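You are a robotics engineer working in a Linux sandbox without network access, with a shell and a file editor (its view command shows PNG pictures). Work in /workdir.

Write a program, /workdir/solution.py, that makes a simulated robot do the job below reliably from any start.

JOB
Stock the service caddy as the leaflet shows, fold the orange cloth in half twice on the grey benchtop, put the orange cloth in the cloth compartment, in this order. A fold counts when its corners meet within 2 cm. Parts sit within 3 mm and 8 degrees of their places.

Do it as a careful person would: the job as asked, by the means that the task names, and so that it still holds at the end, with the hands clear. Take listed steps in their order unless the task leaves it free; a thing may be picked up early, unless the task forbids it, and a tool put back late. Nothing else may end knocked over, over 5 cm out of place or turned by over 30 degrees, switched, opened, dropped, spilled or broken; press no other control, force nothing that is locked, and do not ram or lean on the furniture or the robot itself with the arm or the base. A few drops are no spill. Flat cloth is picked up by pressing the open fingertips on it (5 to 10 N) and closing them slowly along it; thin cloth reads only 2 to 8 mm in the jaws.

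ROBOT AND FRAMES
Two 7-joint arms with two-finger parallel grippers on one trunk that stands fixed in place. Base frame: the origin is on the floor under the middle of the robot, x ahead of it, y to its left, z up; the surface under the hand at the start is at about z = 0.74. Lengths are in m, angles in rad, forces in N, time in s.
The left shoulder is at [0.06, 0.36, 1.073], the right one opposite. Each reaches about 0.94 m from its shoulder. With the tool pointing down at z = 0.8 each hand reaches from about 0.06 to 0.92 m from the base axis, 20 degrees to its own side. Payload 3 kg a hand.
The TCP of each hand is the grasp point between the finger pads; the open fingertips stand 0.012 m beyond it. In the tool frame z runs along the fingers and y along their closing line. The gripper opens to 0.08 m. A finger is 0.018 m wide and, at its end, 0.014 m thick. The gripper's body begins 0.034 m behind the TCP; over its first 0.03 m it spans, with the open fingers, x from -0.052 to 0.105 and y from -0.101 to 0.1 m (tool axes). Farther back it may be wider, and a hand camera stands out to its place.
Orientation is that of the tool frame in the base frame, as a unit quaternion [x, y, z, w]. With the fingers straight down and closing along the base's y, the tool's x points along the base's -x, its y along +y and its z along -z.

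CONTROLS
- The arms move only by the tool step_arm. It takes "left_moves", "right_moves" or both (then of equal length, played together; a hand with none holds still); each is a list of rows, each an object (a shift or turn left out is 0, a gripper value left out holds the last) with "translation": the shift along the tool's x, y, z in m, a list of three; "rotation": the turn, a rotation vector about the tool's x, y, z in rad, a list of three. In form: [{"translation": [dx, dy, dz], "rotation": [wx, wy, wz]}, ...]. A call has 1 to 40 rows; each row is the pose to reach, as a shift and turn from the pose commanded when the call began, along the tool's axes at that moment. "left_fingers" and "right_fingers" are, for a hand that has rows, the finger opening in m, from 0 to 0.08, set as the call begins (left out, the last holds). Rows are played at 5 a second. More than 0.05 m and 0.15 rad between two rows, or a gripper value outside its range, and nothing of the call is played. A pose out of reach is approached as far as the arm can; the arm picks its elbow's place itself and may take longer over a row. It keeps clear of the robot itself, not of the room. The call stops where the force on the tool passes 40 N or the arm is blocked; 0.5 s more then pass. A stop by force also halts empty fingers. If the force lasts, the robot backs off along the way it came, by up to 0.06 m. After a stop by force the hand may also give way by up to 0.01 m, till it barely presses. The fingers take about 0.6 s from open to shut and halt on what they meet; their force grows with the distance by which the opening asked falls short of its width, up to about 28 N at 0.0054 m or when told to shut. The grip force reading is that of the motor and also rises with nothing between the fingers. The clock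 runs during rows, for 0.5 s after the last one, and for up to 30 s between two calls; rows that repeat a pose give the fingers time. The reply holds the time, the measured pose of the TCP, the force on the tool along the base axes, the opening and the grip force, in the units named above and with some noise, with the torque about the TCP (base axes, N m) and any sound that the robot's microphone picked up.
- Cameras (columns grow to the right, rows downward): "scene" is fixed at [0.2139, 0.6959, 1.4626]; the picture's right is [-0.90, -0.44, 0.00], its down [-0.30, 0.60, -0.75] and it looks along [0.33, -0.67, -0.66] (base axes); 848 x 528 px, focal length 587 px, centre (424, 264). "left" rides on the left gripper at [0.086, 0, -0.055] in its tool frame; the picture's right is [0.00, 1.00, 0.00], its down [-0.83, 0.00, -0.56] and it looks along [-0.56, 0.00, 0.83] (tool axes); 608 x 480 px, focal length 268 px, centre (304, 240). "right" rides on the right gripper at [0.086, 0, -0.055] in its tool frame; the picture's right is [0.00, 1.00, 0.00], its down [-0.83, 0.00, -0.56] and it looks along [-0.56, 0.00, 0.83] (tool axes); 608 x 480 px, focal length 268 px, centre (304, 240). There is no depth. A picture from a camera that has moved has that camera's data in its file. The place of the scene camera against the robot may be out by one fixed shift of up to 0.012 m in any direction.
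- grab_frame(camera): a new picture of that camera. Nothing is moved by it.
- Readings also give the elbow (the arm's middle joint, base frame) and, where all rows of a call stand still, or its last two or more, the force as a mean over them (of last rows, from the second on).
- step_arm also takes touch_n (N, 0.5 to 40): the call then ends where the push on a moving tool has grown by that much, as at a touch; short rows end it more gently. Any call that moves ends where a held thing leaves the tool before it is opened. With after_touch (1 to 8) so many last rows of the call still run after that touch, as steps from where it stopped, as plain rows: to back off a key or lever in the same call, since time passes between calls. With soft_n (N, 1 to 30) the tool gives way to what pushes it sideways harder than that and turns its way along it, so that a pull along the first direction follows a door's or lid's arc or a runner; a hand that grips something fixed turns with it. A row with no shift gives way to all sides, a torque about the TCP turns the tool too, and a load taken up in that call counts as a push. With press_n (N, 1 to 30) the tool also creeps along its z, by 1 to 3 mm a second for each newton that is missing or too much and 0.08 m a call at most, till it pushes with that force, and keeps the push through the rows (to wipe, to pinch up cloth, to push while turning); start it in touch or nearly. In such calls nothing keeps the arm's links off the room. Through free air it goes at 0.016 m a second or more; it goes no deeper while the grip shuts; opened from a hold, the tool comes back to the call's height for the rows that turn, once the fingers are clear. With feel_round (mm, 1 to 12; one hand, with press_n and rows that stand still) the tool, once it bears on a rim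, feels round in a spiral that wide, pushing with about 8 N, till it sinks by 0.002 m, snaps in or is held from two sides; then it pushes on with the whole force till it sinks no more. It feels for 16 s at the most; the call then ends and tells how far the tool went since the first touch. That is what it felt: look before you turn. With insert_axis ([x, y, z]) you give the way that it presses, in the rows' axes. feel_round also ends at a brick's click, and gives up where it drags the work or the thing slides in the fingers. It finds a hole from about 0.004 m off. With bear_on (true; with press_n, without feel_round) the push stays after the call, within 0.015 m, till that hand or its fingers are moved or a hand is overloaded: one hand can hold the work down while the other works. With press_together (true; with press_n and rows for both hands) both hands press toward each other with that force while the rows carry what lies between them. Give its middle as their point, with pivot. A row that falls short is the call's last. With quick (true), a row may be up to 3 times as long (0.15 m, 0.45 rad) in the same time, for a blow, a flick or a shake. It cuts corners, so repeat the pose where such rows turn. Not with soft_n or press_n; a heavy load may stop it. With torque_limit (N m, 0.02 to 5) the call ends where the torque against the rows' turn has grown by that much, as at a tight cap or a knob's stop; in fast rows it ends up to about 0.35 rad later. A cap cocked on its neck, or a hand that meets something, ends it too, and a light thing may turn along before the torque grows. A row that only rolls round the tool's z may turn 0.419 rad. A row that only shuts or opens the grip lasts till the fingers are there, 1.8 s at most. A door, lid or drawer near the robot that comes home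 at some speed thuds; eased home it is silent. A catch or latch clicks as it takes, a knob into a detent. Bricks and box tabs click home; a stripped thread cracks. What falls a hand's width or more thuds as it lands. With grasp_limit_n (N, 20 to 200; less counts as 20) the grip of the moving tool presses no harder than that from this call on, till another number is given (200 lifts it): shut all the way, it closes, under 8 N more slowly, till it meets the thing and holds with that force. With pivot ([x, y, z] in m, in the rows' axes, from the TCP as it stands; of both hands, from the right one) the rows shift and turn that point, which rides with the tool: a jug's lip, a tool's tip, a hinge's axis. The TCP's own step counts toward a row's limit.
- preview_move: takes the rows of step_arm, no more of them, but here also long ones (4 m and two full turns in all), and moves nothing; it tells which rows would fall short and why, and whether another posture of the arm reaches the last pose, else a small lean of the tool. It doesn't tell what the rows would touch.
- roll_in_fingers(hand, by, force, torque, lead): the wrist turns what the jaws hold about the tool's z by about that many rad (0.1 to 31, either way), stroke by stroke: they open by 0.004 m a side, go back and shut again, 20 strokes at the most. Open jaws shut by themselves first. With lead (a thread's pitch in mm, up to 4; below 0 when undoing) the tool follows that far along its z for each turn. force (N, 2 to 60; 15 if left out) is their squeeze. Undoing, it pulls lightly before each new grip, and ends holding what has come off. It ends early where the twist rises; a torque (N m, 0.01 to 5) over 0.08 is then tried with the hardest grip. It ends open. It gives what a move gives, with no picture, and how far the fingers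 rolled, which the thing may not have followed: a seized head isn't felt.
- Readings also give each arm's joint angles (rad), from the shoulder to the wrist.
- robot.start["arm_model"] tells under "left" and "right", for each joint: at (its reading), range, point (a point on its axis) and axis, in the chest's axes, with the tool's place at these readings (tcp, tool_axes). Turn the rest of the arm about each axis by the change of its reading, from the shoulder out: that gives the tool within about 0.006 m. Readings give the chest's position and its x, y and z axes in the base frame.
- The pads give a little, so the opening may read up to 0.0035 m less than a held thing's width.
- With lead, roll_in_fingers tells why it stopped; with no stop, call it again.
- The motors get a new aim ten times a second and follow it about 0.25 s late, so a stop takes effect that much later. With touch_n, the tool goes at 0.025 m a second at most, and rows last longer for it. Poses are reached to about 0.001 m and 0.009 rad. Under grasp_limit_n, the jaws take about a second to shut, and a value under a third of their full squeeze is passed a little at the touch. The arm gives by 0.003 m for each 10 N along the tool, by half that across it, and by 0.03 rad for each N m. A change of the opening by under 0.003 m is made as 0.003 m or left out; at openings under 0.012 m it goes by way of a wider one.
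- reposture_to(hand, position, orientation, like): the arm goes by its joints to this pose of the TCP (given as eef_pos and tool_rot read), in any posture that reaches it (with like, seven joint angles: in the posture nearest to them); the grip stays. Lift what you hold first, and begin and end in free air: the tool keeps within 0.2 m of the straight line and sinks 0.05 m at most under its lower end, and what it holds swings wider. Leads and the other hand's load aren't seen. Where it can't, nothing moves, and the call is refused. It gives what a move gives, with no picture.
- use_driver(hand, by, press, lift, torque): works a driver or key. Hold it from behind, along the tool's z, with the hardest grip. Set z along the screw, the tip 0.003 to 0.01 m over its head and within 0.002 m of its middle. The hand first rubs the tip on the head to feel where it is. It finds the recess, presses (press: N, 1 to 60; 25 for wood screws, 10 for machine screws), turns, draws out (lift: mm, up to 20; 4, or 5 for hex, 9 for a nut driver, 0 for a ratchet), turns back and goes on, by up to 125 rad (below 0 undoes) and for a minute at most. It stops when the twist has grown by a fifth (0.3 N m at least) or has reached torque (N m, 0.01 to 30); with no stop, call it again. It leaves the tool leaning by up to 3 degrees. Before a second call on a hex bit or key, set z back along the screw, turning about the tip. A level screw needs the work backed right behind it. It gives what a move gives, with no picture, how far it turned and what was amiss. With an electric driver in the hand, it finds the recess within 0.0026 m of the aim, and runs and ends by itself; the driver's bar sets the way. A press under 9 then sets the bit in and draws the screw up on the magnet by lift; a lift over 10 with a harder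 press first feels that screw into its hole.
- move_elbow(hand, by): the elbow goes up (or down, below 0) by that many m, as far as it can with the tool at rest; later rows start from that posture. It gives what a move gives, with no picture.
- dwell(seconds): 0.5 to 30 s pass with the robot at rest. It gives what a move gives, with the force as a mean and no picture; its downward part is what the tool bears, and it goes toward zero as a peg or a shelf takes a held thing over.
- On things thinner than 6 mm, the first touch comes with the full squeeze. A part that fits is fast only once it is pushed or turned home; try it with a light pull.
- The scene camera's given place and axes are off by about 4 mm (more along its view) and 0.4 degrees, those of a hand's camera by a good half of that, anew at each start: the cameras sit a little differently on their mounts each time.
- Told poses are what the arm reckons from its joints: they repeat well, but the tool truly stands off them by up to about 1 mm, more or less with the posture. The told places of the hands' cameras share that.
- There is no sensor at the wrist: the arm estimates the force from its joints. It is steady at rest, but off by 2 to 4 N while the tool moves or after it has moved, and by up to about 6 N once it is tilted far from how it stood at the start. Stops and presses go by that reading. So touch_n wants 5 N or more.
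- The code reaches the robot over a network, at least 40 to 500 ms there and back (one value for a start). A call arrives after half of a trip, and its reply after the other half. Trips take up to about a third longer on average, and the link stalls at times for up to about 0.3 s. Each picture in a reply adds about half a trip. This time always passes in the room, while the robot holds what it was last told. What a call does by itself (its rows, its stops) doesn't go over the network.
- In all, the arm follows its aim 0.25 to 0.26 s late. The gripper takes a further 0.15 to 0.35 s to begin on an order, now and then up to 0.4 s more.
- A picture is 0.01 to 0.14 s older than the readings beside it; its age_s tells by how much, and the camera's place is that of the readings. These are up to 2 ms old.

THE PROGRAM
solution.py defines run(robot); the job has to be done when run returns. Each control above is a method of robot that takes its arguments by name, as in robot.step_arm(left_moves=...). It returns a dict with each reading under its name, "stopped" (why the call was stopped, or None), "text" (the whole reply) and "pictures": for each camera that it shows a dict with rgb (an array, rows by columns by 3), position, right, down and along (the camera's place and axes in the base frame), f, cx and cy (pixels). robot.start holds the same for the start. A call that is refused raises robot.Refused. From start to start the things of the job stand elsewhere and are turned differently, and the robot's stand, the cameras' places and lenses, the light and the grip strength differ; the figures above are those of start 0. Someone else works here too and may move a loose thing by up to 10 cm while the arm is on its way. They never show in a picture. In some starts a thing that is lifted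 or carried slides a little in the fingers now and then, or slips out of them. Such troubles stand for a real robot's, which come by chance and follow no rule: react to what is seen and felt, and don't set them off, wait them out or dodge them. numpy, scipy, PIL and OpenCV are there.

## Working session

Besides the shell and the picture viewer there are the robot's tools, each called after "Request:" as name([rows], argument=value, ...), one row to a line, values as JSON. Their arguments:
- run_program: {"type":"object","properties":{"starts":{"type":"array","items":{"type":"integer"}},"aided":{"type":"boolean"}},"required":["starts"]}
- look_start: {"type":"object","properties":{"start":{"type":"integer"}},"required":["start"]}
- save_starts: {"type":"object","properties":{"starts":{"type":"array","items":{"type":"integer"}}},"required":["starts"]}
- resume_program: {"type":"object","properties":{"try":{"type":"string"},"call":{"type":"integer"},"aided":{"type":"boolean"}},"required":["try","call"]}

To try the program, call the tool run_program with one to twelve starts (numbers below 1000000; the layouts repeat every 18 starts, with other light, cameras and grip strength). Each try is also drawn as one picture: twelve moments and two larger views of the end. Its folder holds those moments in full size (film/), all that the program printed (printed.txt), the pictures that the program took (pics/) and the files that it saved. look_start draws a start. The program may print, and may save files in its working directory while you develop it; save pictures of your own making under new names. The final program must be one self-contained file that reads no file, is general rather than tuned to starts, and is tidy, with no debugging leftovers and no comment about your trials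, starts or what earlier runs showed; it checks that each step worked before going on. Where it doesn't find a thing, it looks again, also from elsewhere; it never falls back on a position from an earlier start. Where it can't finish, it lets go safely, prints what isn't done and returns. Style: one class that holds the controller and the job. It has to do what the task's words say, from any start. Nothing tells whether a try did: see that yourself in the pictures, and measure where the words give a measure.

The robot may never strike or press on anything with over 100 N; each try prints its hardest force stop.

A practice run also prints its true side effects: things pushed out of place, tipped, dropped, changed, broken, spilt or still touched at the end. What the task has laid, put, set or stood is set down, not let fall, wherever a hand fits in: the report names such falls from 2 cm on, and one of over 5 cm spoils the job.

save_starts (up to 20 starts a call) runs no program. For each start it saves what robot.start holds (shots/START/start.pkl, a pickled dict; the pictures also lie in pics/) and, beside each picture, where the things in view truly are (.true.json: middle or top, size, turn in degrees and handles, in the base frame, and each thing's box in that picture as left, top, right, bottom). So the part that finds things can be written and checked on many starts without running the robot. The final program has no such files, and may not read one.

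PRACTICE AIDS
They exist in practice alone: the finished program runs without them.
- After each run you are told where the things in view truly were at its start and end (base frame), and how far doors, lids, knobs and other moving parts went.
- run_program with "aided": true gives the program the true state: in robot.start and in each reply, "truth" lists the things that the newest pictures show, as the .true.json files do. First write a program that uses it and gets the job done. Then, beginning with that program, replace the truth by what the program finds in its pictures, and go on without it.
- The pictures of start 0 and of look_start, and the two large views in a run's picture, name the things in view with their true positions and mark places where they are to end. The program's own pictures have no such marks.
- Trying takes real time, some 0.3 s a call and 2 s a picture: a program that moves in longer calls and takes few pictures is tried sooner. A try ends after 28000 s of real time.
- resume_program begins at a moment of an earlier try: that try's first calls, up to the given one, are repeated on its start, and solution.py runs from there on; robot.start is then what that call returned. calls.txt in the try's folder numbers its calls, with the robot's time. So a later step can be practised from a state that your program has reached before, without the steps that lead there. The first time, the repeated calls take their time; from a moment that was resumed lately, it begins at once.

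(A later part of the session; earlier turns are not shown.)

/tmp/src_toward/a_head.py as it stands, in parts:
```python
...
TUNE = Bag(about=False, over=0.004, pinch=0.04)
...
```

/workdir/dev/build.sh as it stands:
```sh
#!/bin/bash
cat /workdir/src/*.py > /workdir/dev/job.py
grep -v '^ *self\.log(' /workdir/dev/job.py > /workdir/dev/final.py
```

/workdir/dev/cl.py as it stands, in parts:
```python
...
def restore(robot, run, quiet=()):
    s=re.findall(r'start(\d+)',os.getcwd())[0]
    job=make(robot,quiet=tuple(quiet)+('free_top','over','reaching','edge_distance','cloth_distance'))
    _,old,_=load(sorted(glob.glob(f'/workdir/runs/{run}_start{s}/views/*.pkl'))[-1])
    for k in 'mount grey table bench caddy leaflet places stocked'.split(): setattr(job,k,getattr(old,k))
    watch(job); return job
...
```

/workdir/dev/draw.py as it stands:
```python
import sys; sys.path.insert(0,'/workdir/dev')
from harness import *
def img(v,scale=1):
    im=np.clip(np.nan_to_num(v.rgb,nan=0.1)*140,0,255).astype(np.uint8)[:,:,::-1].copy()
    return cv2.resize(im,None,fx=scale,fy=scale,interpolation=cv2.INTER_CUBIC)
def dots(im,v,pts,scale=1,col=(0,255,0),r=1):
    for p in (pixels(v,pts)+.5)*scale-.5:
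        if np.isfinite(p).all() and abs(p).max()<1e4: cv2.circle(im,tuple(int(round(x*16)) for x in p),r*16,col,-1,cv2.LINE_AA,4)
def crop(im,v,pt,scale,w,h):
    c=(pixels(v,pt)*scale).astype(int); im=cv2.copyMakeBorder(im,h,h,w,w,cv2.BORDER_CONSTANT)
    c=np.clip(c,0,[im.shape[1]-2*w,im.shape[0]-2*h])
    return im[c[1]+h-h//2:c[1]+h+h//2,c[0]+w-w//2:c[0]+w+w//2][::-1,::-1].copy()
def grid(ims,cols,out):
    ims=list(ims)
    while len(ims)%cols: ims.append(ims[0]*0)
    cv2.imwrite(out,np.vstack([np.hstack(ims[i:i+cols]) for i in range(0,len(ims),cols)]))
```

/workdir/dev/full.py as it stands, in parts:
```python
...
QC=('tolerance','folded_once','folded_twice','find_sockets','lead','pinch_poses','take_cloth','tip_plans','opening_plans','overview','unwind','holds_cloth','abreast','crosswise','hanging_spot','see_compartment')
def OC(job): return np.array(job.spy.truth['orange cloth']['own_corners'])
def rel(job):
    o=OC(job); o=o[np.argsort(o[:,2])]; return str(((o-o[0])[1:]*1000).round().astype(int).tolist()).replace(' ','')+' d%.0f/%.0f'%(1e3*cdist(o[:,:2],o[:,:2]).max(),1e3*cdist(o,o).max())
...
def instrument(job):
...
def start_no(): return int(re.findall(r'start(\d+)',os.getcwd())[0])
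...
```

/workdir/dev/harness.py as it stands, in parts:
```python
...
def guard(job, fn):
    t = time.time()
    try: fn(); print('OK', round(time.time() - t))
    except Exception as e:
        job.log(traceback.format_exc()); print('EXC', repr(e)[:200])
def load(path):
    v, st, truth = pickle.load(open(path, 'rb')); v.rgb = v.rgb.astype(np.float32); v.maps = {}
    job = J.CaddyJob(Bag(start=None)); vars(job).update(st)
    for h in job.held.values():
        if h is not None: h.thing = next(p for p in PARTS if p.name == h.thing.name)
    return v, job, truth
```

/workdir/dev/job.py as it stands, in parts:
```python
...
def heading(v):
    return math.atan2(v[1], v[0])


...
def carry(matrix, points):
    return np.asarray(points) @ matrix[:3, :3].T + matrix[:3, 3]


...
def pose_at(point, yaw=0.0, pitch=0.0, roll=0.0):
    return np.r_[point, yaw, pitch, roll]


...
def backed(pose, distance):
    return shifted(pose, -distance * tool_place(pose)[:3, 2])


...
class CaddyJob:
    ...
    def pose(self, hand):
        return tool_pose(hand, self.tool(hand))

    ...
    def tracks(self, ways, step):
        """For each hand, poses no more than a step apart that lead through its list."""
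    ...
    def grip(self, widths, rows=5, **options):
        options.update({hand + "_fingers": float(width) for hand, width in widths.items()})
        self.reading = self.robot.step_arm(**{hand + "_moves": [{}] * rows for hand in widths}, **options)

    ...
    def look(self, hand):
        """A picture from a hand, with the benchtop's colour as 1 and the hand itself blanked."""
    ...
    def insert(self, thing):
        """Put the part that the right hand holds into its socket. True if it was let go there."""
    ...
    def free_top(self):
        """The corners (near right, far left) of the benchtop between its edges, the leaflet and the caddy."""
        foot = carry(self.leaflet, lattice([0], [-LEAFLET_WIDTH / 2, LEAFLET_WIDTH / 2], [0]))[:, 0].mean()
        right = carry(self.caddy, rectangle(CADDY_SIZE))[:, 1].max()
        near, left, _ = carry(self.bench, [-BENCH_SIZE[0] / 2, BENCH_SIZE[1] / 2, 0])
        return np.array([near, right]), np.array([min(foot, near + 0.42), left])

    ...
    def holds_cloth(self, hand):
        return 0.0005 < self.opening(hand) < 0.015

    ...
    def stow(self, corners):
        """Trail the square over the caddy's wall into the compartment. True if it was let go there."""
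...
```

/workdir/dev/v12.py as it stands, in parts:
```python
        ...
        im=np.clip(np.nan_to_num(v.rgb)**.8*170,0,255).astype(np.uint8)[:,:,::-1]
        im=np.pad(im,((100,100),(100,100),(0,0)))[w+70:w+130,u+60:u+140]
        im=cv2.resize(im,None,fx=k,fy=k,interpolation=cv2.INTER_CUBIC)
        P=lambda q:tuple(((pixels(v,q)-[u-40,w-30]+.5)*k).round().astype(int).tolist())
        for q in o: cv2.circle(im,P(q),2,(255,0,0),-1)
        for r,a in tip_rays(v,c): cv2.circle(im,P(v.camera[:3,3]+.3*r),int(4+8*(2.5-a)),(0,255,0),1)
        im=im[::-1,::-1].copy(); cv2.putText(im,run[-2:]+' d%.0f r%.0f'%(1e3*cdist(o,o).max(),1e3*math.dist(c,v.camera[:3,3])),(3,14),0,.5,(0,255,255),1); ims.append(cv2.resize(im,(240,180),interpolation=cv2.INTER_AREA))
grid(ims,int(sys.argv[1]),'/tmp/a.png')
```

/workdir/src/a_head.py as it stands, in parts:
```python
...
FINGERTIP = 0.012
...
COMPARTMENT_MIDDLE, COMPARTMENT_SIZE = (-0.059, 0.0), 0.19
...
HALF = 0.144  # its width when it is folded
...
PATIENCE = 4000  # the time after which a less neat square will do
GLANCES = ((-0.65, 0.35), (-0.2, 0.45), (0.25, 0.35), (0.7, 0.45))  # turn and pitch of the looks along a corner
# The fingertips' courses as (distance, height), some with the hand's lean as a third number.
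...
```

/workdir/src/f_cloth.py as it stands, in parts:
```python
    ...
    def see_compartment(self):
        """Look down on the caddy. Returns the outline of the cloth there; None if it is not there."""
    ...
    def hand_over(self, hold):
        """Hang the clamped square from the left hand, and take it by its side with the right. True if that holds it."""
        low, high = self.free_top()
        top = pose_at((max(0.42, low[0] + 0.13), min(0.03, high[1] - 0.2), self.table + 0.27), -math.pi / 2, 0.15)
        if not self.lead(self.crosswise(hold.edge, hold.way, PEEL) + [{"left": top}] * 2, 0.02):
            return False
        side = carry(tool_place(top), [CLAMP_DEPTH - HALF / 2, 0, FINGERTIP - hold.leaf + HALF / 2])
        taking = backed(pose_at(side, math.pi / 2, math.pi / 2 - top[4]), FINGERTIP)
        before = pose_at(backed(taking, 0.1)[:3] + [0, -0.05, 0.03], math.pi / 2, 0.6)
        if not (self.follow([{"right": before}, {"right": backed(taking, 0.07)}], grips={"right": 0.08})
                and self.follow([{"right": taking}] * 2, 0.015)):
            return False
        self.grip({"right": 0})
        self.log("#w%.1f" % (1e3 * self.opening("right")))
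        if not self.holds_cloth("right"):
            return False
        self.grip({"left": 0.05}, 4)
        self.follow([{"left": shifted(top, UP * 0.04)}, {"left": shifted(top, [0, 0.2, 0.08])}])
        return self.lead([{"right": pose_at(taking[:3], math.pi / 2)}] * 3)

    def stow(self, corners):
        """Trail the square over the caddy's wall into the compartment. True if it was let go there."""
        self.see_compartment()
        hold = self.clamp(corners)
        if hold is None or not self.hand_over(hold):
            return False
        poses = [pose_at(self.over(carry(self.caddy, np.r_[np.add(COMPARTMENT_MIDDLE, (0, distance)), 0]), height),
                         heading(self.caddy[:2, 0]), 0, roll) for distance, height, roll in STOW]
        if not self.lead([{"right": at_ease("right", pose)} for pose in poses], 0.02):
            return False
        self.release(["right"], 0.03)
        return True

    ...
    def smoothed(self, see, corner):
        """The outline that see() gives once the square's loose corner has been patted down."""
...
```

Request:
resume_program(try="063_start74", call=235, aided=true)

```text
start 74: the program ran to its end; ended at 924 s after 146 calls; force stops 0; side effects: none; picture: runs/074_start74/film.png
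truly, at the start (base frame, m): white cleaner bottle middle [0.696, 0.245, 0.776], turned 138.0 degrees; black battery pack middle [0.511, 0.242, 0.769], turned 169.0 degrees; green screw tube middle [0.355, 0.042, 0.769], turned -119.0 degrees; brown oil bottle middle [0.385, 0.148, 0.77], turned 63.0 degrees; yellow grease pot middle [0.623, 0.245, 0.76], turned 83.0 degrees; purple fuse box middle [0.318, 0.204, 0.76], turned 102.0 degrees; blue servo tester middle [0.418, 0.062, 0.767], turned 125.0 degrees; red horn box middle [0.446, 0.188, 0.761], turned 44.0 degrees; orange cloth middle [0.41, -0.131, 0.758], its own corners [[0.507, -0.075, 0.741], [0.454, -0.155, 0.741], [0.361, -0.137, 0.765], [0.436, -0.07, 0.761]], 23% lying open; grey benchtop top [0.543, -0.125, 0.74], turned -90.0 degrees; cloth compartment top [0.396, -0.403, 0.744], turned -90.0 degrees; service caddy middle [0.455, -0.403, 0.752], turned -90.0 degrees; service caddy leaflet middle [0.652, -0.067, 0.873], turned -91.0 degrees
truly, at the end (base frame, m): white cleaner bottle middle [0.583, -0.333, 0.78], turned -131.0 degrees; black battery pack middle [0.583, -0.381, 0.773], turned -90.0 degrees; green screw tube middle [0.583, -0.427, 0.773], turned -61.0 degrees; brown oil bottle middle [0.583, -0.474, 0.774], turned 119.0 degrees; yellow grease pot middle [0.521, -0.334, 0.764], turned 13.0 degrees; purple fuse box middle [0.521, -0.38, 0.764], turned 90.0 degrees; blue servo tester middle [0.521, -0.428, 0.771], turned -90.0 degrees; red horn box middle [0.521, -0.475, 0.765], turned 90.0 degrees; orange cloth middle [0.396, -0.401, 0.747], its own corners [[0.334, -0.324, 0.758], [0.33, -0.33, 0.754], [0.321, -0.337, 0.745], [0.329, -0.336, 0.745]], 27% lying open; grey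 benchtop top [0.543, -0.125, 0.74], turned -90.0 degrees; cloth compartment top [0.396, -0.403, 0.744], turned -90.0 degrees; service caddy middle [0.455, -0.404, 0.752], turned -90.0 degrees; service caddy leaflet middle [0.652, -0.067, 0.873], turned -91.0 degrees; teal t-shirt middle [0.455, -0.771, 0.779], its own corners (two of the hem, then the upper outer ends) [[0.451, -0.852, 0.746], [0.433, -0.776, 0.745], [0.554, -0.754, 0.745], [0.382, -0.832, 0.747]], the middle of its top edge [0.508, -0.679, 0.746], 17% lying open; white basket middle [0.465, -0.78, 0.78], turned 0.0 degrees
OK 464
```

```bash
cd /workdir; grep -h "#\|OBLIQUE\|tips\|corner_gap" runs/074_start74/log.txt | cut -c1-230; python3 - <<'EOF'
import re
s=open('dev/v12.py').read()
EOF
sed -i 's/if (. OBLIQUE . in l and .True. in l) or .#STOWED. in l/if " OBLIQUE " in l/' dev/v12.py; sed -i 's/k=5/k=4/; s/\[w+70:w+130,u+60:u+140\]/[w+55:w+145,u+40:u+160]/; s/\[u-40,w-30\]/[u-60,w-45]/; s/(240,180)/(320,240)/' dev/v12.py; python3 dev/v12.py 4 '074*'
```

```text
  20  628.5 #F1 [[1,-5,20],[0,6,0]] e-1,2,3,-14 l3,14,7,2 c2,3,1,3
  20  628.5 #q [0.1, 0.4, 0.8, 0.2, 0.7]
  20  628.5 #jut 20
  24  642.5 #w2.2
  28  653.1 #j14 L20
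  30  655.3 #j25 L20
  37  674.6 #pre d17/29
  47  698.6 #F2 [[0,-7,1],[-2,1,12],[-1,-6,15]] d8/16 e4,-6,-2,1 l3,3,1,1 c1,1,1,2
  47  698.6 #q [0.4, 0.0, 0.2, 0.1, 0.1, 0.2]
  50  708.2 OBLIQUE -0.65 2
  52  711.2 OBLIQUE -0.2 3
  54  714.1 OBLIQUE 0.25 4
  56  717.0 OBLIQUE 0.7 5
  56  717.0 #g [0, 0, 11, 10, 0, 19]
  56  717.0 tips [[0, -1, 0], [1, -1, 1], [0, -1, 1], [1, -1, 2], [1, -2, 2], [0, -2, 2], [-1, -1, 15], [-1, -1, 16], [0, -2, 16], [1, -2, 17], [1, -3, 17], [1, -3, 18]]
  56  717.0 corner_gap [[0.4647, 0.3146], [0.3165, 0.3147], [0.3166, 0.1764], [0.4583, 0.1696]] 2 0.7403 -> 0.0187  
  59  725.1 #jut 22
  63  738.2 #w2.9
  67  754.8 #w2.5
  76  783.2 #pre d18/26
  84  800.7 #q [0.3, 1.2, 0.2, 0.2, 0.6, 0.1]
  86  804.5 OBLIQUE -0.65 2
  88  807.6 OBLIQUE -0.2 3
  90  810.4 OBLIQUE 0.25 4
  92  813.5 OBLIQUE 0.7 5
  92  813.5 #g [21, 22, 23, 23, 23, 24]
  92  813.5 tips [[-4, -13, 1], [-4, -13, 1], [-4, -14, 1], [-4, -13, 1], [-4, -13, 1], [-4, -13, 1], [-4, -14, 1], [-4, -13, 1], [-4, -14, 2], [-4, -15, 3], [9, 1, 14], [9, 1, 14], [9, 0, 14], [9, 0, 15], [8, 0, 15], [9, 0, 15], 
  92  813.5 corner_gap [[0.4723, -0.3288], [0.3259, -0.3173], [0.3204, -0.4742], [0.4668, -0.4745]] 1 0.7443 -> 0.0240  
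  92  813.5 #STOWED True [[-8,0,0],[1,6,10],[6,12,14]] d18/23 e3,13,2,2 l3,7,7,2 c1,3,1,1 out -8
  97  827.2 #n (-8, 0) 10.0 2.3 [[-7,-1,1],[1,6,4],[5,13,7]] d18/19
 102  836.0 #r [[-7,-1,0],[2,6,10],[6,12,14]] d18/23 [[-10, -3], [-10, -3], [-9, -3], [-9, -4]]
 108  849.1 #n (-8, 0) 13.0 0.1 [[-8,-2,1],[1,6,7],[4,13,10]] d19/21
 113  857.9 #r [[-8,-1,0],[1,6,9],[5,12,13]] d18/23 [[0, -1], [0, 0], [0, -1], [1, -2]]
 119  870.7 #n (8, 0) 10.8 2.4 [[-7,-1,1],[1,6,6],[4,13,8]] d18/19
 124  879.4 #r [[-7,-1,0],[2,5,9],[6,11,14]] d18/23 [[10, 2], [10, 2], [11, 1], [12, 0]]
 130  892.7 #n (0, 8) 12.1 1.0 [[-7,-1,1],[1,6,7],[5,12,9]] d18/19
 135  901.5 #r [[-7,-1,0],[2,5,9],[5,11,14]] d17/22 [[0, 0], [0, 0], [1, -1], [0, -1]]
 141  914.5 #n (0, -8) 10.0 1.0 [[-7,-1,1],[1,6,4],[5,13,8]] d18/20
 146  923.3 #r [[-8,-1,0],[1,6,9],[5,12,13]] d18/23 [[0, -8], [-1, -8], [0, -8], [0, -9]]
```

View /tmp/a.png

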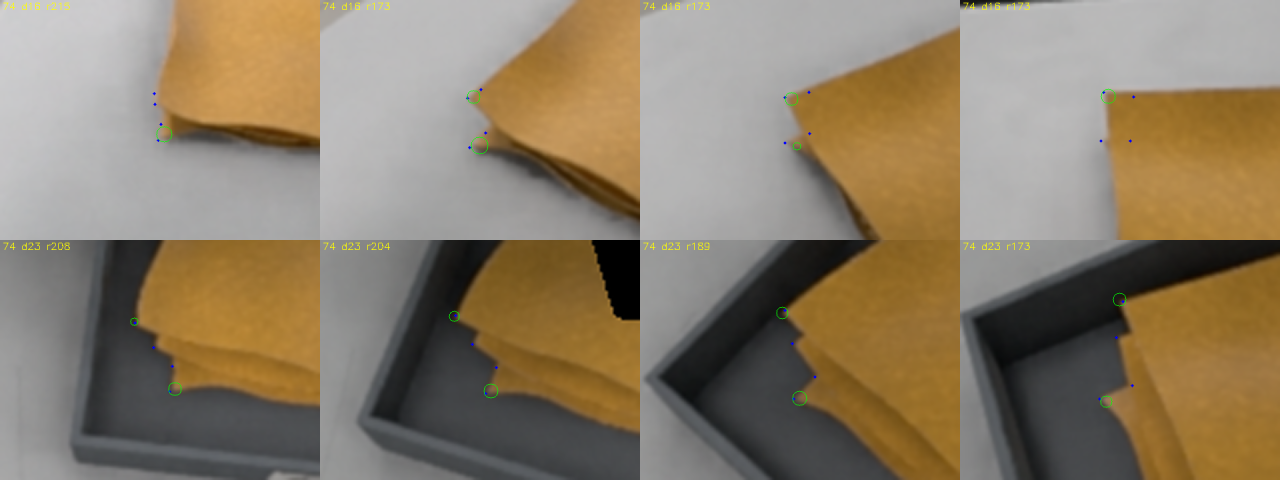

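```bash
cd /workdir; sed -n '1,3p;288,296p' runs/074_start74/calls.txt | cut -c1-150; wc -l runs/074_start74/calls.txt; grep -n "TUNE" src/*.py dev/*.py | head -3; sed -n '/ 56  717.0 corner_gap/,/#pre/p' runs/074_start74/log.txt | cut -c1-170
```

```text
1 1.5 s step_arm
2 3.3 s step_arm
3 3.9 s grab_frame
288 714.1 s step_arm
289 714.5 s grab_frame
290 717.0 s step_arm
291 717.4 s grab_frame
292 722.6 s step_arm
293 725.1 s step_arm
294 725.5 s grab_frame
295 728.7 s step_arm
296 732.6 s step_arm
381 runs/074_start74/calls.txt
dev/full.py:93:        h=list(ways)[0]; L=ways[h]; n=TUNE.n if len(L)>8 else len(L)
dev/x4.py:68:    descent=[pose_at(job.over(goal-b*way,h),final) for b,h in lay or TUNE.lay]
dev/y1.py:24:    ring=job.see_cloth(); job.log('#F1',pairs(job),oblong_of(ring,.1415,.283,TUNE.tol) is not None)
  56  717.0 corner_gap [[0.4647, 0.3146], [0.3165, 0.3147], [0.3166, 0.1764], [0.4583, 0.1696]] 2 0.7403 -> 0.0187  
  57  722.6   . 20r r[0.4386, -0.2651, 0.8982] w0.0799 F[-0.1, 0.5, 1.0] {'right_fingers': 0.08}  
  58  725.1   . 7r r[0.4691, -0.4033, 0.9128] w0.0799 F[1.1, 0.8, -0.3] {'right_fingers': 0.08}  
  59  725.1 find_caddy [[ 0.4557 -0.4036  0.7403] yaw 0.1 tilt 0.0] 0.1100 0.3000 -> ([[ 0.539  -0.407   0.7384] yaw -5.5 tilt 0.0], 0.1776)  
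  59  725.1 #jut 22
  60  728.7   . 7r r[0.3798, -0.5452, 1.0002] w0.0799 F[-0.3, -0.2, 0.4]   
  61  732.6   . 14r l[0.3919, 0.351, 0.7392] w0.0704 F[5.6, -4.2, 1.1] {'left_fingers': 0.07}  
  62  735.4   . 5r l[0.3913, 0.3113, 0.7413] w0.0704 F[3.0, -1.8, -1.2] M[-0.08, -0.14, -0.49] Z[   -1. -1000.] {'touch_n': 12}  
  63  738.2   . 5r l[0.3908, 0.3113, 0.7413] w0.0029 F[3.4, -2.0, -0.9] {'left_fingers': 0.0}  
  63  738.2 #w2.9
  63  738.2 clamp [[0.4647, 0.3146], [0.3165, 0.3147], [0.3166, 0.1764], [0.4583, 0.1696]] -> {end=[0.3906, 0.3146] edge=[0.3906, 0.2926] way=[0.0004, -1.0] leaf=0.0155} 
  64  744.8   . 28r l[0.4186, 0.0289, 1.0096] w0.0029 F[-0.4, -0.1, 1.1]   
  65  749.8   . 20r r[0.4198, -0.1091, 0.9606] w0.0799 F[3.0, 1.0, 2.2] {'right_fingers': 0.08}  
  66  752.0   . 6r r[0.4198, -0.0394, 0.9512] w0.0799 F[2.1, 1.7, 1.5]   
  67  754.8   . 5r r[0.4198, -0.0392, 0.9512] w0.0025 F[2.1, 1.8, 1.5] {'right_fingers': 0.0}  
  67  754.8 #w2.5
  68  757.3   . 4r l[0.4186, 0.0291, 1.0096] w0.0499 F[-0.5, -1.6, 1.5] {'left_fingers': 0.05}  
  69  759.9   . 8r l[0.4188, 0.2305, 1.0896] w0.0499 F[-0.2, -2.6, 2.7]   
  70  763.5   . 13r r[0.4201, -0.0395, 0.9512] w0.0025 F[-1.2, -0.1, 2.2]   
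  70  763.5 hand_over {end=[0.3906, 0.3146] edge=[0.3906, 0.2926] way=[0.0004, -1.0] leaf=0.0155} -> True  
  71  771.6   . 35r r[0.3961, -0.4441, 0.7683] w0.0032 F[-2.1, -0.1, 8.4]   
  72  774.3   . 4r r[0.396, -0.4443, 0.7684] w0.0301 F[0.3, 0.0, 0.5] {'right_fingers': 0.03}  
  73  776.5   . 5r r[0.395, -0.4421, 0.9098] w0.0301 F[-1.4, 0.4, 0.6]   
  73  776.5 release (right) 0.0300 -> None OC [[0.335, -0.318, 0.764], [0.332, -0.324, 0.757], [0.322, -0.33, 0.745], [0.329, -0.329, 0.745]] 
  73  776.5 stow [[0.4647, 0.3146], [0.3165, 0.3147], [0.3166, 0.1764], [0.4583, 0.1696]] -> True OC [[0.335, -0.318, 0.764], [0.332, -0.324, 0.757], [0.322, -0.33, 0.745
  74  780.5   . 15r l[0.3783, 0.47, 1.0002] w0.0499 F[-0.3, -1.0, 0.7]   
  75  783.2   . 6r r[0.4691, -0.4044, 0.9136] w0.0799 F[1.3, 0.4, 0.5] {'right_fingers': 0.08}  
  76  783.2 find_caddy [[ 0.4557 -0.4036  0.7403] yaw 0.1 tilt 0.0] 0.1100 0.3000 -> ([[ 0.5522 -0.3154  0.7402] yaw 15.7 tilt 0.0], 0.1819)  
  76  783.2 #pre d18/26
```

```bash
cd /workdir; cat >> dev/full.py <<'EOF'
def layers(job,n=4,pics=()):
    """log the corners relative to the bottom one after each piece of each move"""
    move=job.move; grip=job.grip; order=np.argsort(OC(job)[:,2]); I=lambda v:str((1e3*np.array(v)).round().astype(int).tolist()).replace(' ','')
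    def note(h):
        o=OC(job)[order]; job.log('@',h[0],I(job.pose(h)[:3]-[0,0,.752]),job.pose(h)[3:].round(1).tolist(),I(o[0]-[0,0,.741]),I(o[1:]-o[0]))
    def mv(ways,*a,**k):
        h=list(ways)[0]; L=job.tracks({h:ways[h]},a[0] if a else .04)[h] if len(ways)==1 and job.holds_cloth(h) else ways[h]; m=n if len(ways)==1 and job.holds_cloth(h) else len(L)
        if m==len(L): r=move(ways,*a,**k); note(h); return r
        for i in range(0,len(L),m):
            r=move({h:L[i:i+m]},*a,**k); note(h)
            if not r: break
        return r
    def gr(w,*a,**k): grip(w,*a,**k); note(list(w)[0])
    job.move=mv; job.grip=gr
def at_square(robot,run,n):
    job=restore(robot,run,QC); instrument(job); _,old,_=load(f'/workdir/runs/{run}_start{start_no()}/views/{n:04d}.pkl'); return job
EOF
cat > solution.py <<'EOF'
import sys; sys.path.insert(0,'/workdir/dev')
from full import *
def run(robot):
    job=restore(robot,'074',QC); instrument(job)
    def go():
        job.look('right'); layers(job,4)
        job.stow(np.array([[0.4647, 0.3146], [0.3165, 0.3147], [0.3166, 0.1764], [0.4583, 0.1696]]))
    guard(job,go)
EOF
```

```text
(no output)
```

Request:
resume_program(try="074_start74", call=291, aided=true)

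```text
start 74: the program ran to its end; ended at 794 s after 35 calls; force stops 0; side effects: none; picture: runs/075_start74/film.png
truly, at the start (base frame, m): white cleaner bottle middle [0.696, 0.245, 0.776], turned 138.0 degrees; black battery pack middle [0.511, 0.242, 0.769], turned 169.0 degrees; green screw tube middle [0.355, 0.042, 0.769], turned -119.0 degrees; brown oil bottle middle [0.385, 0.148, 0.77], turned 63.0 degrees; yellow grease pot middle [0.623, 0.245, 0.76], turned 83.0 degrees; purple fuse box middle [0.318, 0.204, 0.76], turned 102.0 degrees; blue servo tester middle [0.418, 0.062, 0.767], turned 125.0 degrees; red horn box middle [0.446, 0.188, 0.761], turned 44.0 degrees; orange cloth middle [0.41, -0.131, 0.758], its own corners [[0.507, -0.075, 0.741], [0.454, -0.155, 0.741], [0.361, -0.137, 0.765], [0.436, -0.07, 0.761]], 23% lying open; grey benchtop top [0.543, -0.125, 0.74], turned -90.0 degrees; cloth compartment top [0.396, -0.403, 0.744], turned -90.0 degrees; service caddy middle [0.455, -0.403, 0.752], turned -90.0 degrees; service caddy leaflet middle [0.652, -0.067, 0.873], turned -91.0 degrees
truly, at the end (base frame, m): white cleaner bottle middle [0.583, -0.333, 0.78], turned -131.0 degrees; black battery pack middle [0.583, -0.381, 0.773], turned -90.0 degrees; green screw tube middle [0.583, -0.427, 0.773], turned -61.0 degrees; brown oil bottle middle [0.583, -0.474, 0.774], turned 119.0 degrees; yellow grease pot middle [0.521, -0.334, 0.764], turned 13.0 degrees; purple fuse box middle [0.521, -0.38, 0.764], turned 90.0 degrees; blue servo tester middle [0.521, -0.428, 0.771], turned -90.0 degrees; red horn box middle [0.521, -0.475, 0.765], turned 90.0 degrees; orange cloth middle [0.397, -0.396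, 0.748], its own corners [[0.339, -0.323, 0.772], [0.333, -0.327, 0.766], [0.329, -0.343, 0.745], [0.332, -0.327, 0.745]], 26% lying open; grey benchtop top [0.543, -0.125, 0.74], turned -90.0 degrees; cloth compartment top [0.396, -0.403, 0.744], turned -90.0 degrees; service caddy middle [0.455, -0.404, 0.752], turned -90.0 degrees; teal t-shirt middle [0.455, -0.771, 0.779], its own corners (two of the hem, then the upper outer ends) [[0.451, -0.852, 0.746], [0.433, -0.776, 0.745], [0.554, -0.754, 0.745], [0.382, -0.832, 0.747]], the middle of its top edge [0.508, -0.679, 0.746], 17% lying open; white basket middle [0.465, -0.78, 0.78], turned 0.0 degrees
OK 231
```

```bash
cd /workdir; grep -h "@\|#\|Error" runs/075_start74/log.txt | cut -c6-200
```

```text
 725.7 @ r [469,-403,161] [0.0, -0.5, -0.0] [316,180,0] [[0,-7,1],[-2,1,12],[-1,-6,15]]
 725.7 #jut 22
 729.6 @ r [380,-544,248] [0.0, 0.0, -0.0] [316,180,0] [[0,-7,1],[-2,1,12],[-1,-6,15]]
 733.4 @ l [392,351,-13] [0.0, 0.0, -1.6] [316,180,0] [[0,-7,1],[-2,1,12],[-1,-6,15]]
 736.3 @ l [391,311,-11] [0.0, 0.0, -1.6] [316,180,0] [[0,-7,1],[-2,1,12],[-1,-6,15]]
 739.1 @ l [391,311,-11] [0.0, 0.0, -1.6] [316,180,0] [[0,-7,1],[-2,1,13],[-1,-6,15]]
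 739.1 #w2.9
 740.8 @ l [390,302,32] [-0.0, 0.0, -1.2] [315,185,0] [[0,-6,1],[-1,1,12],[-1,-6,14]]
 742.6 @ l [391,273,80] [0.0, -0.0, -0.7] [316,198,-1] [[-1,-6,2],[-2,-1,10],[-2,-8,11]]
 744.3 @ l [391,233,137] [0.0, 0.0, -0.2] [330,242,10] [[1,-7,-7],[-5,-27,5],[-12,-35,3]]
 746.2 @ l [395,188,184] [-0.2, 0.0, 0.0] [339,214,57] [[0,-8,-8],[-5,-30,1],[-15,-41,0]]
 748.1 @ l [404,130,212] [-0.7, 0.1, -0.0] [369,172,82] [[-5,-6,-8],[-18,-22,2],[-31,-27,0]]
 750.0 @ l [413,74,237] [-1.2, 0.1, -0.0] [404,122,106] [[-7,-2,-8],[-26,-10,1],[-39,-8,-1]]
 751.8 @ l [420,29,259] [-1.6, 0.2, 0.0] [427,72,126] [[-7,2,-7],[-29,1,2],[-40,7,-1]]
 756.8 @ r [420,-109,211] [1.5, 1.4, 0.0] [427,72,125] [[-7,3,-7],[-28,1,2],[-39,7,0]]
 758.9 @ r [419,-39,199] [1.6, 1.4, -0.0] [428,72,125] [[-7,3,-7],[-28,2,2],[-39,8,0]]
 761.8 @ r [419,-39,199] [1.6, 1.4, -0.0] [427,71,125] [[-6,3,-6],[-26,4,2],[-36,11,0]]
 761.8 #w2.5
 764.4 @ l [420,29,259] [-1.6, 0.2, 0.0] [474,9,102] [[2,-2,-8],[-21,-17,-8],[-33,-12,-28]]
 766.7 @ l [420,230,338] [-1.6, 0.2, 0.0] [470,10,101] [[2,-2,-8],[-22,-14,-8],[-35,-7,-27]]
 768.6 @ r [420,-40,199] [1.6, 0.9, 0.0] [466,-7,82] [[0,-4,-7],[-26,-5,-7],[-26,-8,-21]]
 770.5 @ r [420,-39,200] [1.6, 0.4, -0.0] [450,-52,66] [[-6,-6,-4],[-22,10,-5],[-25,-13,-9]]
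 772.3 @ r [420,-40,199] [1.6, 0.0, 0.0] [435,-101,75] [[-17,-1,-3],[-31,23,-8],[-48,8,-8]]
 773.5 @ r [420,-39,200] [1.6, 0.0, 0.0] [436,-100,76] [[-17,-2,-3],[-31,21,-8],[-47,6,-8]]
 775.2 @ r [413,-72,187] [1.1, 0.0, -0.0] [397,-132,63] [[-16,9,-3],[-16,33,-8],[-36,29,-8]]
 777.0 @ r [405,-103,175] [0.6, 0.0, 0.0] [363,-149,50] [[-10,15,-2],[1,36,-7],[-18,41,-7]]
 778.8 @ r [398,-136,164] [0.1, -0.0, -0.0] [339,-155,39] [[-2,18,-2],[20,31,-7],[8,46,-8]]
 780.6 @ r [396,-158,116] [0.0, 0.0, 0.1] [333,-171,0] [[2,20,3],[24,39,0],[11,55,0]]
 782.5 @ r [396,-218,82] [0.0, -0.0, 0.2] [330,-181,2] [[4,21,2],[15,40,0],[12,58,-2]]
 784.3 @ r [396,-287,66] [-0.0, -0.0, 0.2] [328,-212,0] [[6,-10,3],[6,21,9],[13,35,15]]
 786.1 @ r [397,-357,57] [0.0, 0.0, 0.3] [330,-262,0] [[6,-13,6],[5,18,8],[11,28,10]]
 787.9 @ r [396,-424,41] [0.0, -0.0, 0.3] [331,-316,4] [[-3,-16,0],[2,1,20],[7,7,26]]
 789.5 @ r [398,-444,16] [-0.0, 0.0, 0.2] [332,-327,4] [[-3,-15,0],[1,1,20],[7,6,26]]
 792.1 @ r [397,-445,16] [-0.0, 0.0, 0.2] [332,-327,4] [[-3,-16,0],[1,0,20],[7,5,26]]
 794.2 @ r [397,-443,158] [-0.0, 0.0, -0.0] [332,-327,4] [[-3,-16,0],[1,0,21],[7,4,27]]
```

```bash
cd /workdir; python3 - <<'EOF'
import sys; sys.path.insert(0,'/workdir/dev')
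from draw import *
import glob
for r in sorted(glob.glob('/workdir/runs/063_start*')):
    v,job,T=load(sorted(glob.glob(r+'/views/*.pkl'))[-1]); lo,hi=job.free_top()
    print(r[-2:],carry(job.caddy,np.r_[COMPARTMENT_MIDDLE,0])[:2].round(3),round(heading(job.caddy[:2,0]),2),lo.round(3),hi.round(3), 'dist L %.2f'%math.dist(carry(job.caddy,np.r_[COMPARTMENT_MIDDLE,0])[:2],SHOULDER['left'][:2]))
EOF
```

```text
54 [ 0.496 -0.353] 0.0 [ 0.351 -0.253] [0.702 0.343] dist L 0.84
55 [ 0.546 -0.355] -0.0 [ 0.399 -0.255] [0.785 0.341] dist L 0.86
57 [ 0.446 -0.402] -0.0 [ 0.296 -0.302] [0.677 0.295] dist L 0.85
58 [ 0.396 -0.402] -0.0 [ 0.247 -0.301] [0.634 0.296] dist L 0.83
59 [ 0.396 -0.402] 0.0 [ 0.249 -0.302] [0.599 0.293] dist L 0.83
60 [ 0.497 -0.403] -0.0 [ 0.351 -0.303] [0.732 0.293] dist L 0.88
61 [ 0.445 -0.353] -0.0 [ 0.299 -0.253] [0.645 0.34 ] dist L 0.81
62 [ 0.446 -0.404] 0.0 [ 0.299 -0.303] [0.624 0.293] dist L 0.86
64 [ 0.396 -0.453] 0.0 [ 0.248 -0.352] [0.639 0.244] dist L 0.88
66 [ 0.397 -0.504] 0.0 [ 0.247 -0.404] [0.639 0.192] dist L 0.93
69 [ 0.396 -0.352] 0.01 [ 0.247 -0.25 ] [0.621 0.345] dist L 0.79
74 [ 0.397 -0.404] 0.0 [ 0.251 -0.303] [0.556 0.293] dist L 0.83
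```

```bash
cd /workdir; python3 - <<'EOF'
p='src/f_cloth.py'; s=open(p).read()
s=s.replace("FINGERTIP - hold.leaf + HALF / 2])\n        taking = backed(pose_at(side, math.pi / 2, math.pi / 2 - top[4]), FINGERTIP)","FINGERTIP - hold.leaf + TUNE.share * HALF])\n        taking = backed(pose_at(side, math.pi / 2 - TUNE.yaw, math.pi / 2 - top[4]), FINGERTIP)")
s=s.replace("np.add(COMPARTMENT_MIDDLE, (0, distance))","np.add(COMPARTMENT_MIDDLE, ((0.5 - TUNE.share) * HALF, distance))")
open(p,'w').write(s)
p='src/a_head.py'; s=open(p).read()
s=s.replace("GLANCES =","TUNE = Bag(share=0.5, yaw=0.0)\nGLANCES =")
open(p,'w').write(s)
EOF
sh dev/build.sh; echo 0 > /tmp/cnt
cat > solution.py <<'EOF'
import sys; sys.path.insert(0,'/workdir/dev')
from full import *
def run(robot):
    k=int(open('/tmp/cnt').read()); open('/tmp/cnt','w').write(str(k+1))
    job=restore(robot,'074',QC); instrument(job); S=J.STOW
    if k==0: J.STOW=S[:3]+((0.03,0.07,0.6),(-0.03,0.06,0.9),(-0.05,0.05,0.9))
    if k==1: TUNE.share=.75
    if k==2: TUNE.yaw=.6
    if k==3: J.STOW=S[:3]+((0.06,0.055,0.3),(0.02,0.03,0.3),(0.0,0.016,0.22),(-0.04,0.014,0.22))
    def go():
        job.look('right'); order=np.argsort(OC(job)[:,2]); job.see_compartment=lambda:None
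        def R(t): o=OC(job)[order]; job.log('#'+t,k,(1e3*(o[1:]-o[0])).round().astype(int).tolist(),rel(job).split()[-1])
        r=job.stow(np.array([[0.4647, 0.3146], [0.3165, 0.3147], [0.3166, 0.1764], [0.4583, 0.1696]])); del job.see_compartment
        job.see_compartment(); R('S'); job.smoothed(job.see_compartment,1); R('P')
    guard(job,go)
EOF
```

```text
(no output)
```

Request:
resume_program(try="074_start74", call=291, aided=true)

```text
start 74: the program ran to its end; ended at 803 s after 29 calls; force stops 0; side effects: none; picture: runs/076_start74/film.png
truly, at the start (base frame, m): white cleaner bottle middle [0.696, 0.245, 0.776], turned 138.0 degrees; black battery pack middle [0.511, 0.242, 0.769], turned 169.0 degrees; green screw tube middle [0.355, 0.042, 0.769], turned -119.0 degrees; brown oil bottle middle [0.385, 0.148, 0.77], turned 63.0 degrees; yellow grease pot middle [0.623, 0.245, 0.76], turned 83.0 degrees; purple fuse box middle [0.318, 0.204, 0.76], turned 102.0 degrees; blue servo tester middle [0.418, 0.062, 0.767], turned 125.0 degrees; red horn box middle [0.446, 0.188, 0.761], turned 44.0 degrees; orange cloth middle [0.41, -0.131, 0.758], its own corners [[0.507, -0.075, 0.741], [0.454, -0.155, 0.741], [0.361, -0.137, 0.765], [0.436, -0.07, 0.761]], 23% lying open; grey benchtop top [0.543, -0.125, 0.74], turned -90.0 degrees; cloth compartment top [0.396, -0.403, 0.744], turned -90.0 degrees; service caddy middle [0.455, -0.403, 0.752], turned -90.0 degrees; service caddy leaflet middle [0.652, -0.067, 0.873], turned -91.0 degrees
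truly, at the end (base frame, m): white cleaner bottle middle [0.583, -0.333, 0.78], turned -131.0 degrees; black battery pack middle [0.583, -0.381, 0.773], turned -90.0 degrees; green screw tube middle [0.583, -0.427, 0.773], turned -61.0 degrees; brown oil bottle middle [0.583, -0.474, 0.774], turned 119.0 degrees; yellow grease pot middle [0.521, -0.334, 0.764], turned 13.0 degrees; purple fuse box middle [0.521, -0.38, 0.764], turned 90.0 degrees; blue servo tester middle [0.521, -0.428, 0.771], turned -90.0 degrees; red horn box middle [0.521, -0.475, 0.765], turned 90.0 degrees; orange cloth middle [0.394, -0.408, 0.747], its own corners [[0.326, -0.338, 0.76], [0.324, -0.342, 0.757], [0.319, -0.342, 0.745], [0.325, -0.34, 0.745]], 27% lying open; grey benchtop top [0.543, -0.125, 0.74], turned -90.0 degrees; cloth compartment top [0.396, -0.403, 0.744], turned -90.0 degrees; service caddy middle [0.455, -0.404, 0.752], turned -90.0 degrees; service caddy leaflet middle [0.652, -0.067, 0.873], turned -91.0 degrees; teal t-shirt middle [0.455, -0.771, 0.779], its own corners (two of the hem, then the upper outer ends) [[0.451, -0.852, 0.746], [0.433, -0.776, 0.745], [0.554, -0.754, 0.745], [0.382, -0.832, 0.747]], the middle of its top edge [0.508, -0.679, 0.746], 17% lying open; white basket middle [0.465, -0.78, 0.78], turned 0.0 degrees
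OK 209
```

Request:
resume_program(try="074_start74", call=291, aided=true)

```text
start 74: the program ran to its end; ended at 803 s after 29 calls; force stops 0; side effects: none; picture: runs/077_start74/film.png
truly, at the start (base frame, m): white cleaner bottle middle [0.696, 0.245, 0.776], turned 138.0 degrees; black battery pack middle [0.511, 0.242, 0.769], turned 169.0 degrees; green screw tube middle [0.355, 0.042, 0.769], turned -119.0 degrees; brown oil bottle middle [0.385, 0.148, 0.77], turned 63.0 degrees; yellow grease pot middle [0.623, 0.245, 0.76], turned 83.0 degrees; purple fuse box middle [0.318, 0.204, 0.76], turned 102.0 degrees; blue servo tester middle [0.418, 0.062, 0.767], turned 125.0 degrees; red horn box middle [0.446, 0.188, 0.761], turned 44.0 degrees; orange cloth middle [0.41, -0.131, 0.758], its own corners [[0.507, -0.075, 0.741], [0.454, -0.155, 0.741], [0.361, -0.137, 0.765], [0.436, -0.07, 0.761]], 23% lying open; grey benchtop top [0.543, -0.125, 0.74], turned -90.0 degrees; cloth compartment top [0.396, -0.403, 0.744], turned -90.0 degrees; service caddy middle [0.455, -0.403, 0.752], turned -90.0 degrees; service caddy leaflet middle [0.652, -0.067, 0.873], turned -91.0 degrees
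truly, at the end (base frame, m): white cleaner bottle middle [0.583, -0.333, 0.78], turned -131.0 degrees; black battery pack middle [0.583, -0.381, 0.773], turned -90.0 degrees; green screw tube middle [0.583, -0.427, 0.773], turned -61.0 degrees; brown oil bottle middle [0.583, -0.474, 0.774], turned 119.0 degrees; yellow grease pot middle [0.521, -0.334, 0.764], turned 13.0 degrees; purple fuse box middle [0.521, -0.38, 0.764], turned 90.0 degrees; blue servo tester middle [0.521, -0.428, 0.771], turned -90.0 degrees; red horn box middle [0.521, -0.475, 0.765], turned 90.0 degrees; orange cloth middle [0.39, -0.392, 0.747], its own corners [[0.317, -0.325, 0.76], [0.317, -0.33, 0.754], [0.307, -0.335, 0.745], [0.322, -0.331, 0.744]], 26% lying open; grey benchtop top [0.543, -0.125, 0.74], turned -90.0 degrees; cloth compartment top [0.396, -0.403, 0.744], turned -90.0 degrees; service caddy middle [0.455, -0.404, 0.752], turned -90.0 degrees; service caddy leaflet middle [0.652, -0.067, 0.873], turned -91.0 degrees; teal t-shirt middle [0.455, -0.771, 0.779], its own corners (two of the hem, then the upper outer ends) [[0.451, -0.852, 0.746], [0.433, -0.776, 0.745], [0.554, -0.754, 0.745], [0.382, -0.832, 0.747]], the middle of its top edge [0.508, -0.679, 0.746], 17% lying open; white basket middle [0.465, -0.78, 0.78], turned 0.0 degrees
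OK 208
```

Request:
resume_program(try="074_start74", call=291, aided=true)

```text
start 74: the program ran to its end; ended at 805 s after 31 calls; force stops 0; side effects: none; picture: runs/078_start74/film.png
truly, at the start (base frame, m): white cleaner bottle middle [0.696, 0.245, 0.776], turned 138.0 degrees; black battery pack middle [0.511, 0.242, 0.769], turned 169.0 degrees; green screw tube middle [0.355, 0.042, 0.769], turned -119.0 degrees; brown oil bottle middle [0.385, 0.148, 0.77], turned 63.0 degrees; yellow grease pot middle [0.623, 0.245, 0.76], turned 83.0 degrees; purple fuse box middle [0.318, 0.204, 0.76], turned 102.0 degrees; blue servo tester middle [0.418, 0.062, 0.767], turned 125.0 degrees; red horn box middle [0.446, 0.188, 0.761], turned 44.0 degrees; orange cloth middle [0.41, -0.131, 0.758], its own corners [[0.507, -0.075, 0.741], [0.454, -0.155, 0.741], [0.361, -0.137, 0.765], [0.436, -0.07, 0.761]], 23% lying open; grey benchtop top [0.543, -0.125, 0.74], turned -90.0 degrees; cloth compartment top [0.396, -0.403, 0.744], turned -90.0 degrees; service caddy middle [0.455, -0.403, 0.752], turned -90.0 degrees; service caddy leaflet middle [0.652, -0.067, 0.873], turned -91.0 degrees
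truly, at the end (base frame, m): white cleaner bottle middle [0.583, -0.333, 0.78], turned -131.0 degrees; black battery pack middle [0.583, -0.381, 0.773], turned -90.0 degrees; green screw tube middle [0.583, -0.427, 0.773], turned -61.0 degrees; brown oil bottle middle [0.583, -0.474, 0.774], turned 119.0 degrees; yellow grease pot middle [0.521, -0.334, 0.764], turned 13.0 degrees; purple fuse box middle [0.521, -0.38, 0.764], turned 90.0 degrees; blue servo tester middle [0.521, -0.428, 0.771], turned -90.0 degrees; red horn box middle [0.521, -0.475, 0.765], turned 90.0 degrees; orange cloth middle [0.396, -0.393, 0.747], its own corners [[0.326, -0.328, 0.76], [0.326, -0.329, 0.758], [0.331, -0.32, 0.746], [0.331, -0.319, 0.745]], 27% lying open; grey benchtop top [0.543, -0.125, 0.74], turned -90.0 degrees; cloth compartment top [0.396, -0.403, 0.744], turned -90.0 degrees; service caddy middle [0.455, -0.404, 0.752], turned -90.0 degrees; service caddy leaflet middle [0.652, -0.067, 0.873], turned -91.0 degrees; teal t-shirt middle [0.455, -0.771, 0.779], its own corners (two of the hem, then the upper outer ends) [[0.451, -0.852, 0.746], [0.433, -0.776, 0.745], [0.554, -0.754, 0.745], [0.382, -0.832, 0.747]], the middle of its top edge [0.508, -0.679, 0.746], 17% lying open; white basket middle [0.465, -0.78, 0.78], turned 0.0 degrees
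OK 220
```

Request:
resume_program(try="074_start74", call=291, aided=true)

```text
start 74: the program ran to its end; ended at 802 s after 29 calls; force stops 0; side effects: none; picture: runs/079_start74/film.png
truly, at the start (base frame, m): white cleaner bottle middle [0.696, 0.245, 0.776], turned 138.0 degrees; black battery pack middle [0.511, 0.242, 0.769], turned 169.0 degrees; green screw tube middle [0.355, 0.042, 0.769], turned -119.0 degrees; brown oil bottle middle [0.385, 0.148, 0.77], turned 63.0 degrees; yellow grease pot middle [0.623, 0.245, 0.76], turned 83.0 degrees; purple fuse box middle [0.318, 0.204, 0.76], turned 102.0 degrees; blue servo tester middle [0.418, 0.062, 0.767], turned 125.0 degrees; red horn box middle [0.446, 0.188, 0.761], turned 44.0 degrees; orange cloth middle [0.41, -0.131, 0.758], its own corners [[0.507, -0.075, 0.741], [0.454, -0.155, 0.741], [0.361, -0.137, 0.765], [0.436, -0.07, 0.761]], 23% lying open; grey benchtop top [0.543, -0.125, 0.74], turned -90.0 degrees; cloth compartment top [0.396, -0.403, 0.744], turned -90.0 degrees; service caddy middle [0.455, -0.403, 0.752], turned -90.0 degrees; service caddy leaflet middle [0.652, -0.067, 0.873], turned -91.0 degrees
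truly, at the end (base frame, m): white cleaner bottle middle [0.583, -0.333, 0.78], turned -131.0 degrees; black battery pack middle [0.583, -0.381, 0.773], turned -90.0 degrees; green screw tube middle [0.583, -0.427, 0.773], turned -61.0 degrees; brown oil bottle middle [0.583, -0.474, 0.774], turned 119.0 degrees; yellow grease pot middle [0.521, -0.334, 0.764], turned 13.0 degrees; purple fuse box middle [0.521, -0.38, 0.764], turned 90.0 degrees; blue servo tester middle [0.521, -0.428, 0.771], turned -90.0 degrees; red horn box middle [0.521, -0.475, 0.765], turned 90.0 degrees; orange cloth middle [0.395, -0.394, 0.747], its own corners [[0.332, -0.32, 0.761], [0.326, -0.326, 0.757], [0.325, -0.325, 0.745], [0.332, -0.322, 0.744]], 27% lying open; grey benchtop top [0.543, -0.125, 0.74], turned -90.0 degrees; cloth compartment top [0.396, -0.403, 0.744], turned -90.0 degrees; service caddy middle [0.455, -0.404, 0.752], turned -90.0 degrees; service caddy leaflet middle [0.652, -0.067, 0.873], turned -91.0 degrees; teal t-shirt middle [0.455, -0.771, 0.779], its own corners (two of the hem, then the upper outer ends) [[0.451, -0.852, 0.746], [0.433, -0.776, 0.745], [0.554, -0.754, 0.745], [0.382, -0.832, 0.747]], the middle of its top edge [0.508, -0.679, 0.746], 17% lying open; white basket middle [0.465, -0.78, 0.78], turned 0.0 degrees
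OK 209
```

```bash
cd /workdir; grep -h "#[SP]\|Error\|STOP" runs/07[6-9]_start74/log.txt | cut -c6-200
```

```text
 780.4 #S 0 [[-6, -3, 0], [0, -2, 14], [2, 0, 19]] d9/21
 793.2   . 4r r[0.3421, -0.3596, 0.7621] w0.0 F[-0.5, -0.4, 4.4] M[0.02, -0.18, 0.28] Z[206. 134.] {'touch_n': 6} STOP changed by as much as was asked; the command 
 801.6 #P 0 [[-6, -2, 0], [-1, -2, 12], [1, 2, 15]] d8/17
 781.7 #S 1 [[-15, -5, 1], [-2, 0, 16], [-4, 4, 22]] d16/25
 793.9   . 4r r[0.3292, -0.3446, 0.7632] w0.0 F[0.3, -0.3, 4.2] M[0.09, -0.26, 0.16] Z[248. 149.] {'touch_n': 6} STOP changed by as much as was asked; the command 
 802.2 #P 1 [[-15, -4, 1], [-5, 1, 10], [-5, 6, 16]] d16/21
 783.9 #S 2 [[-1, -1, 1], [-5, -10, 16], [-6, -10, 18]] d12/21
 796.2   . 4r r[0.3415, -0.3406, 0.7621] w0.0 F[-0.5, 0.9, 3.4] M[0.07, -0.41, 0.11] Z[210. 121.] {'touch_n': 6} STOP changed by as much as was asked; the command 
 804.6 #P 2 [[0, -1, 1], [-5, -10, 13], [-5, -9, 15]] d11/18
 779.9 #S 3 [[-7, -11, 0], [-4, -8, 23], [3, -3, 29]] d13/32
 792.1   . 4r r[0.3413, -0.3415, 0.7623] w0.0 F[-0.5, 1.1, 4.2] M[-0.15, -0.16, 0.12] Z[211. 124.] {'touch_n': 6} STOP changed by as much as was asked; the command 
 800.5 #P 3 [[-7, -3, 1], [-6, -4, 13], [0, 2, 17]] d9/18
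```

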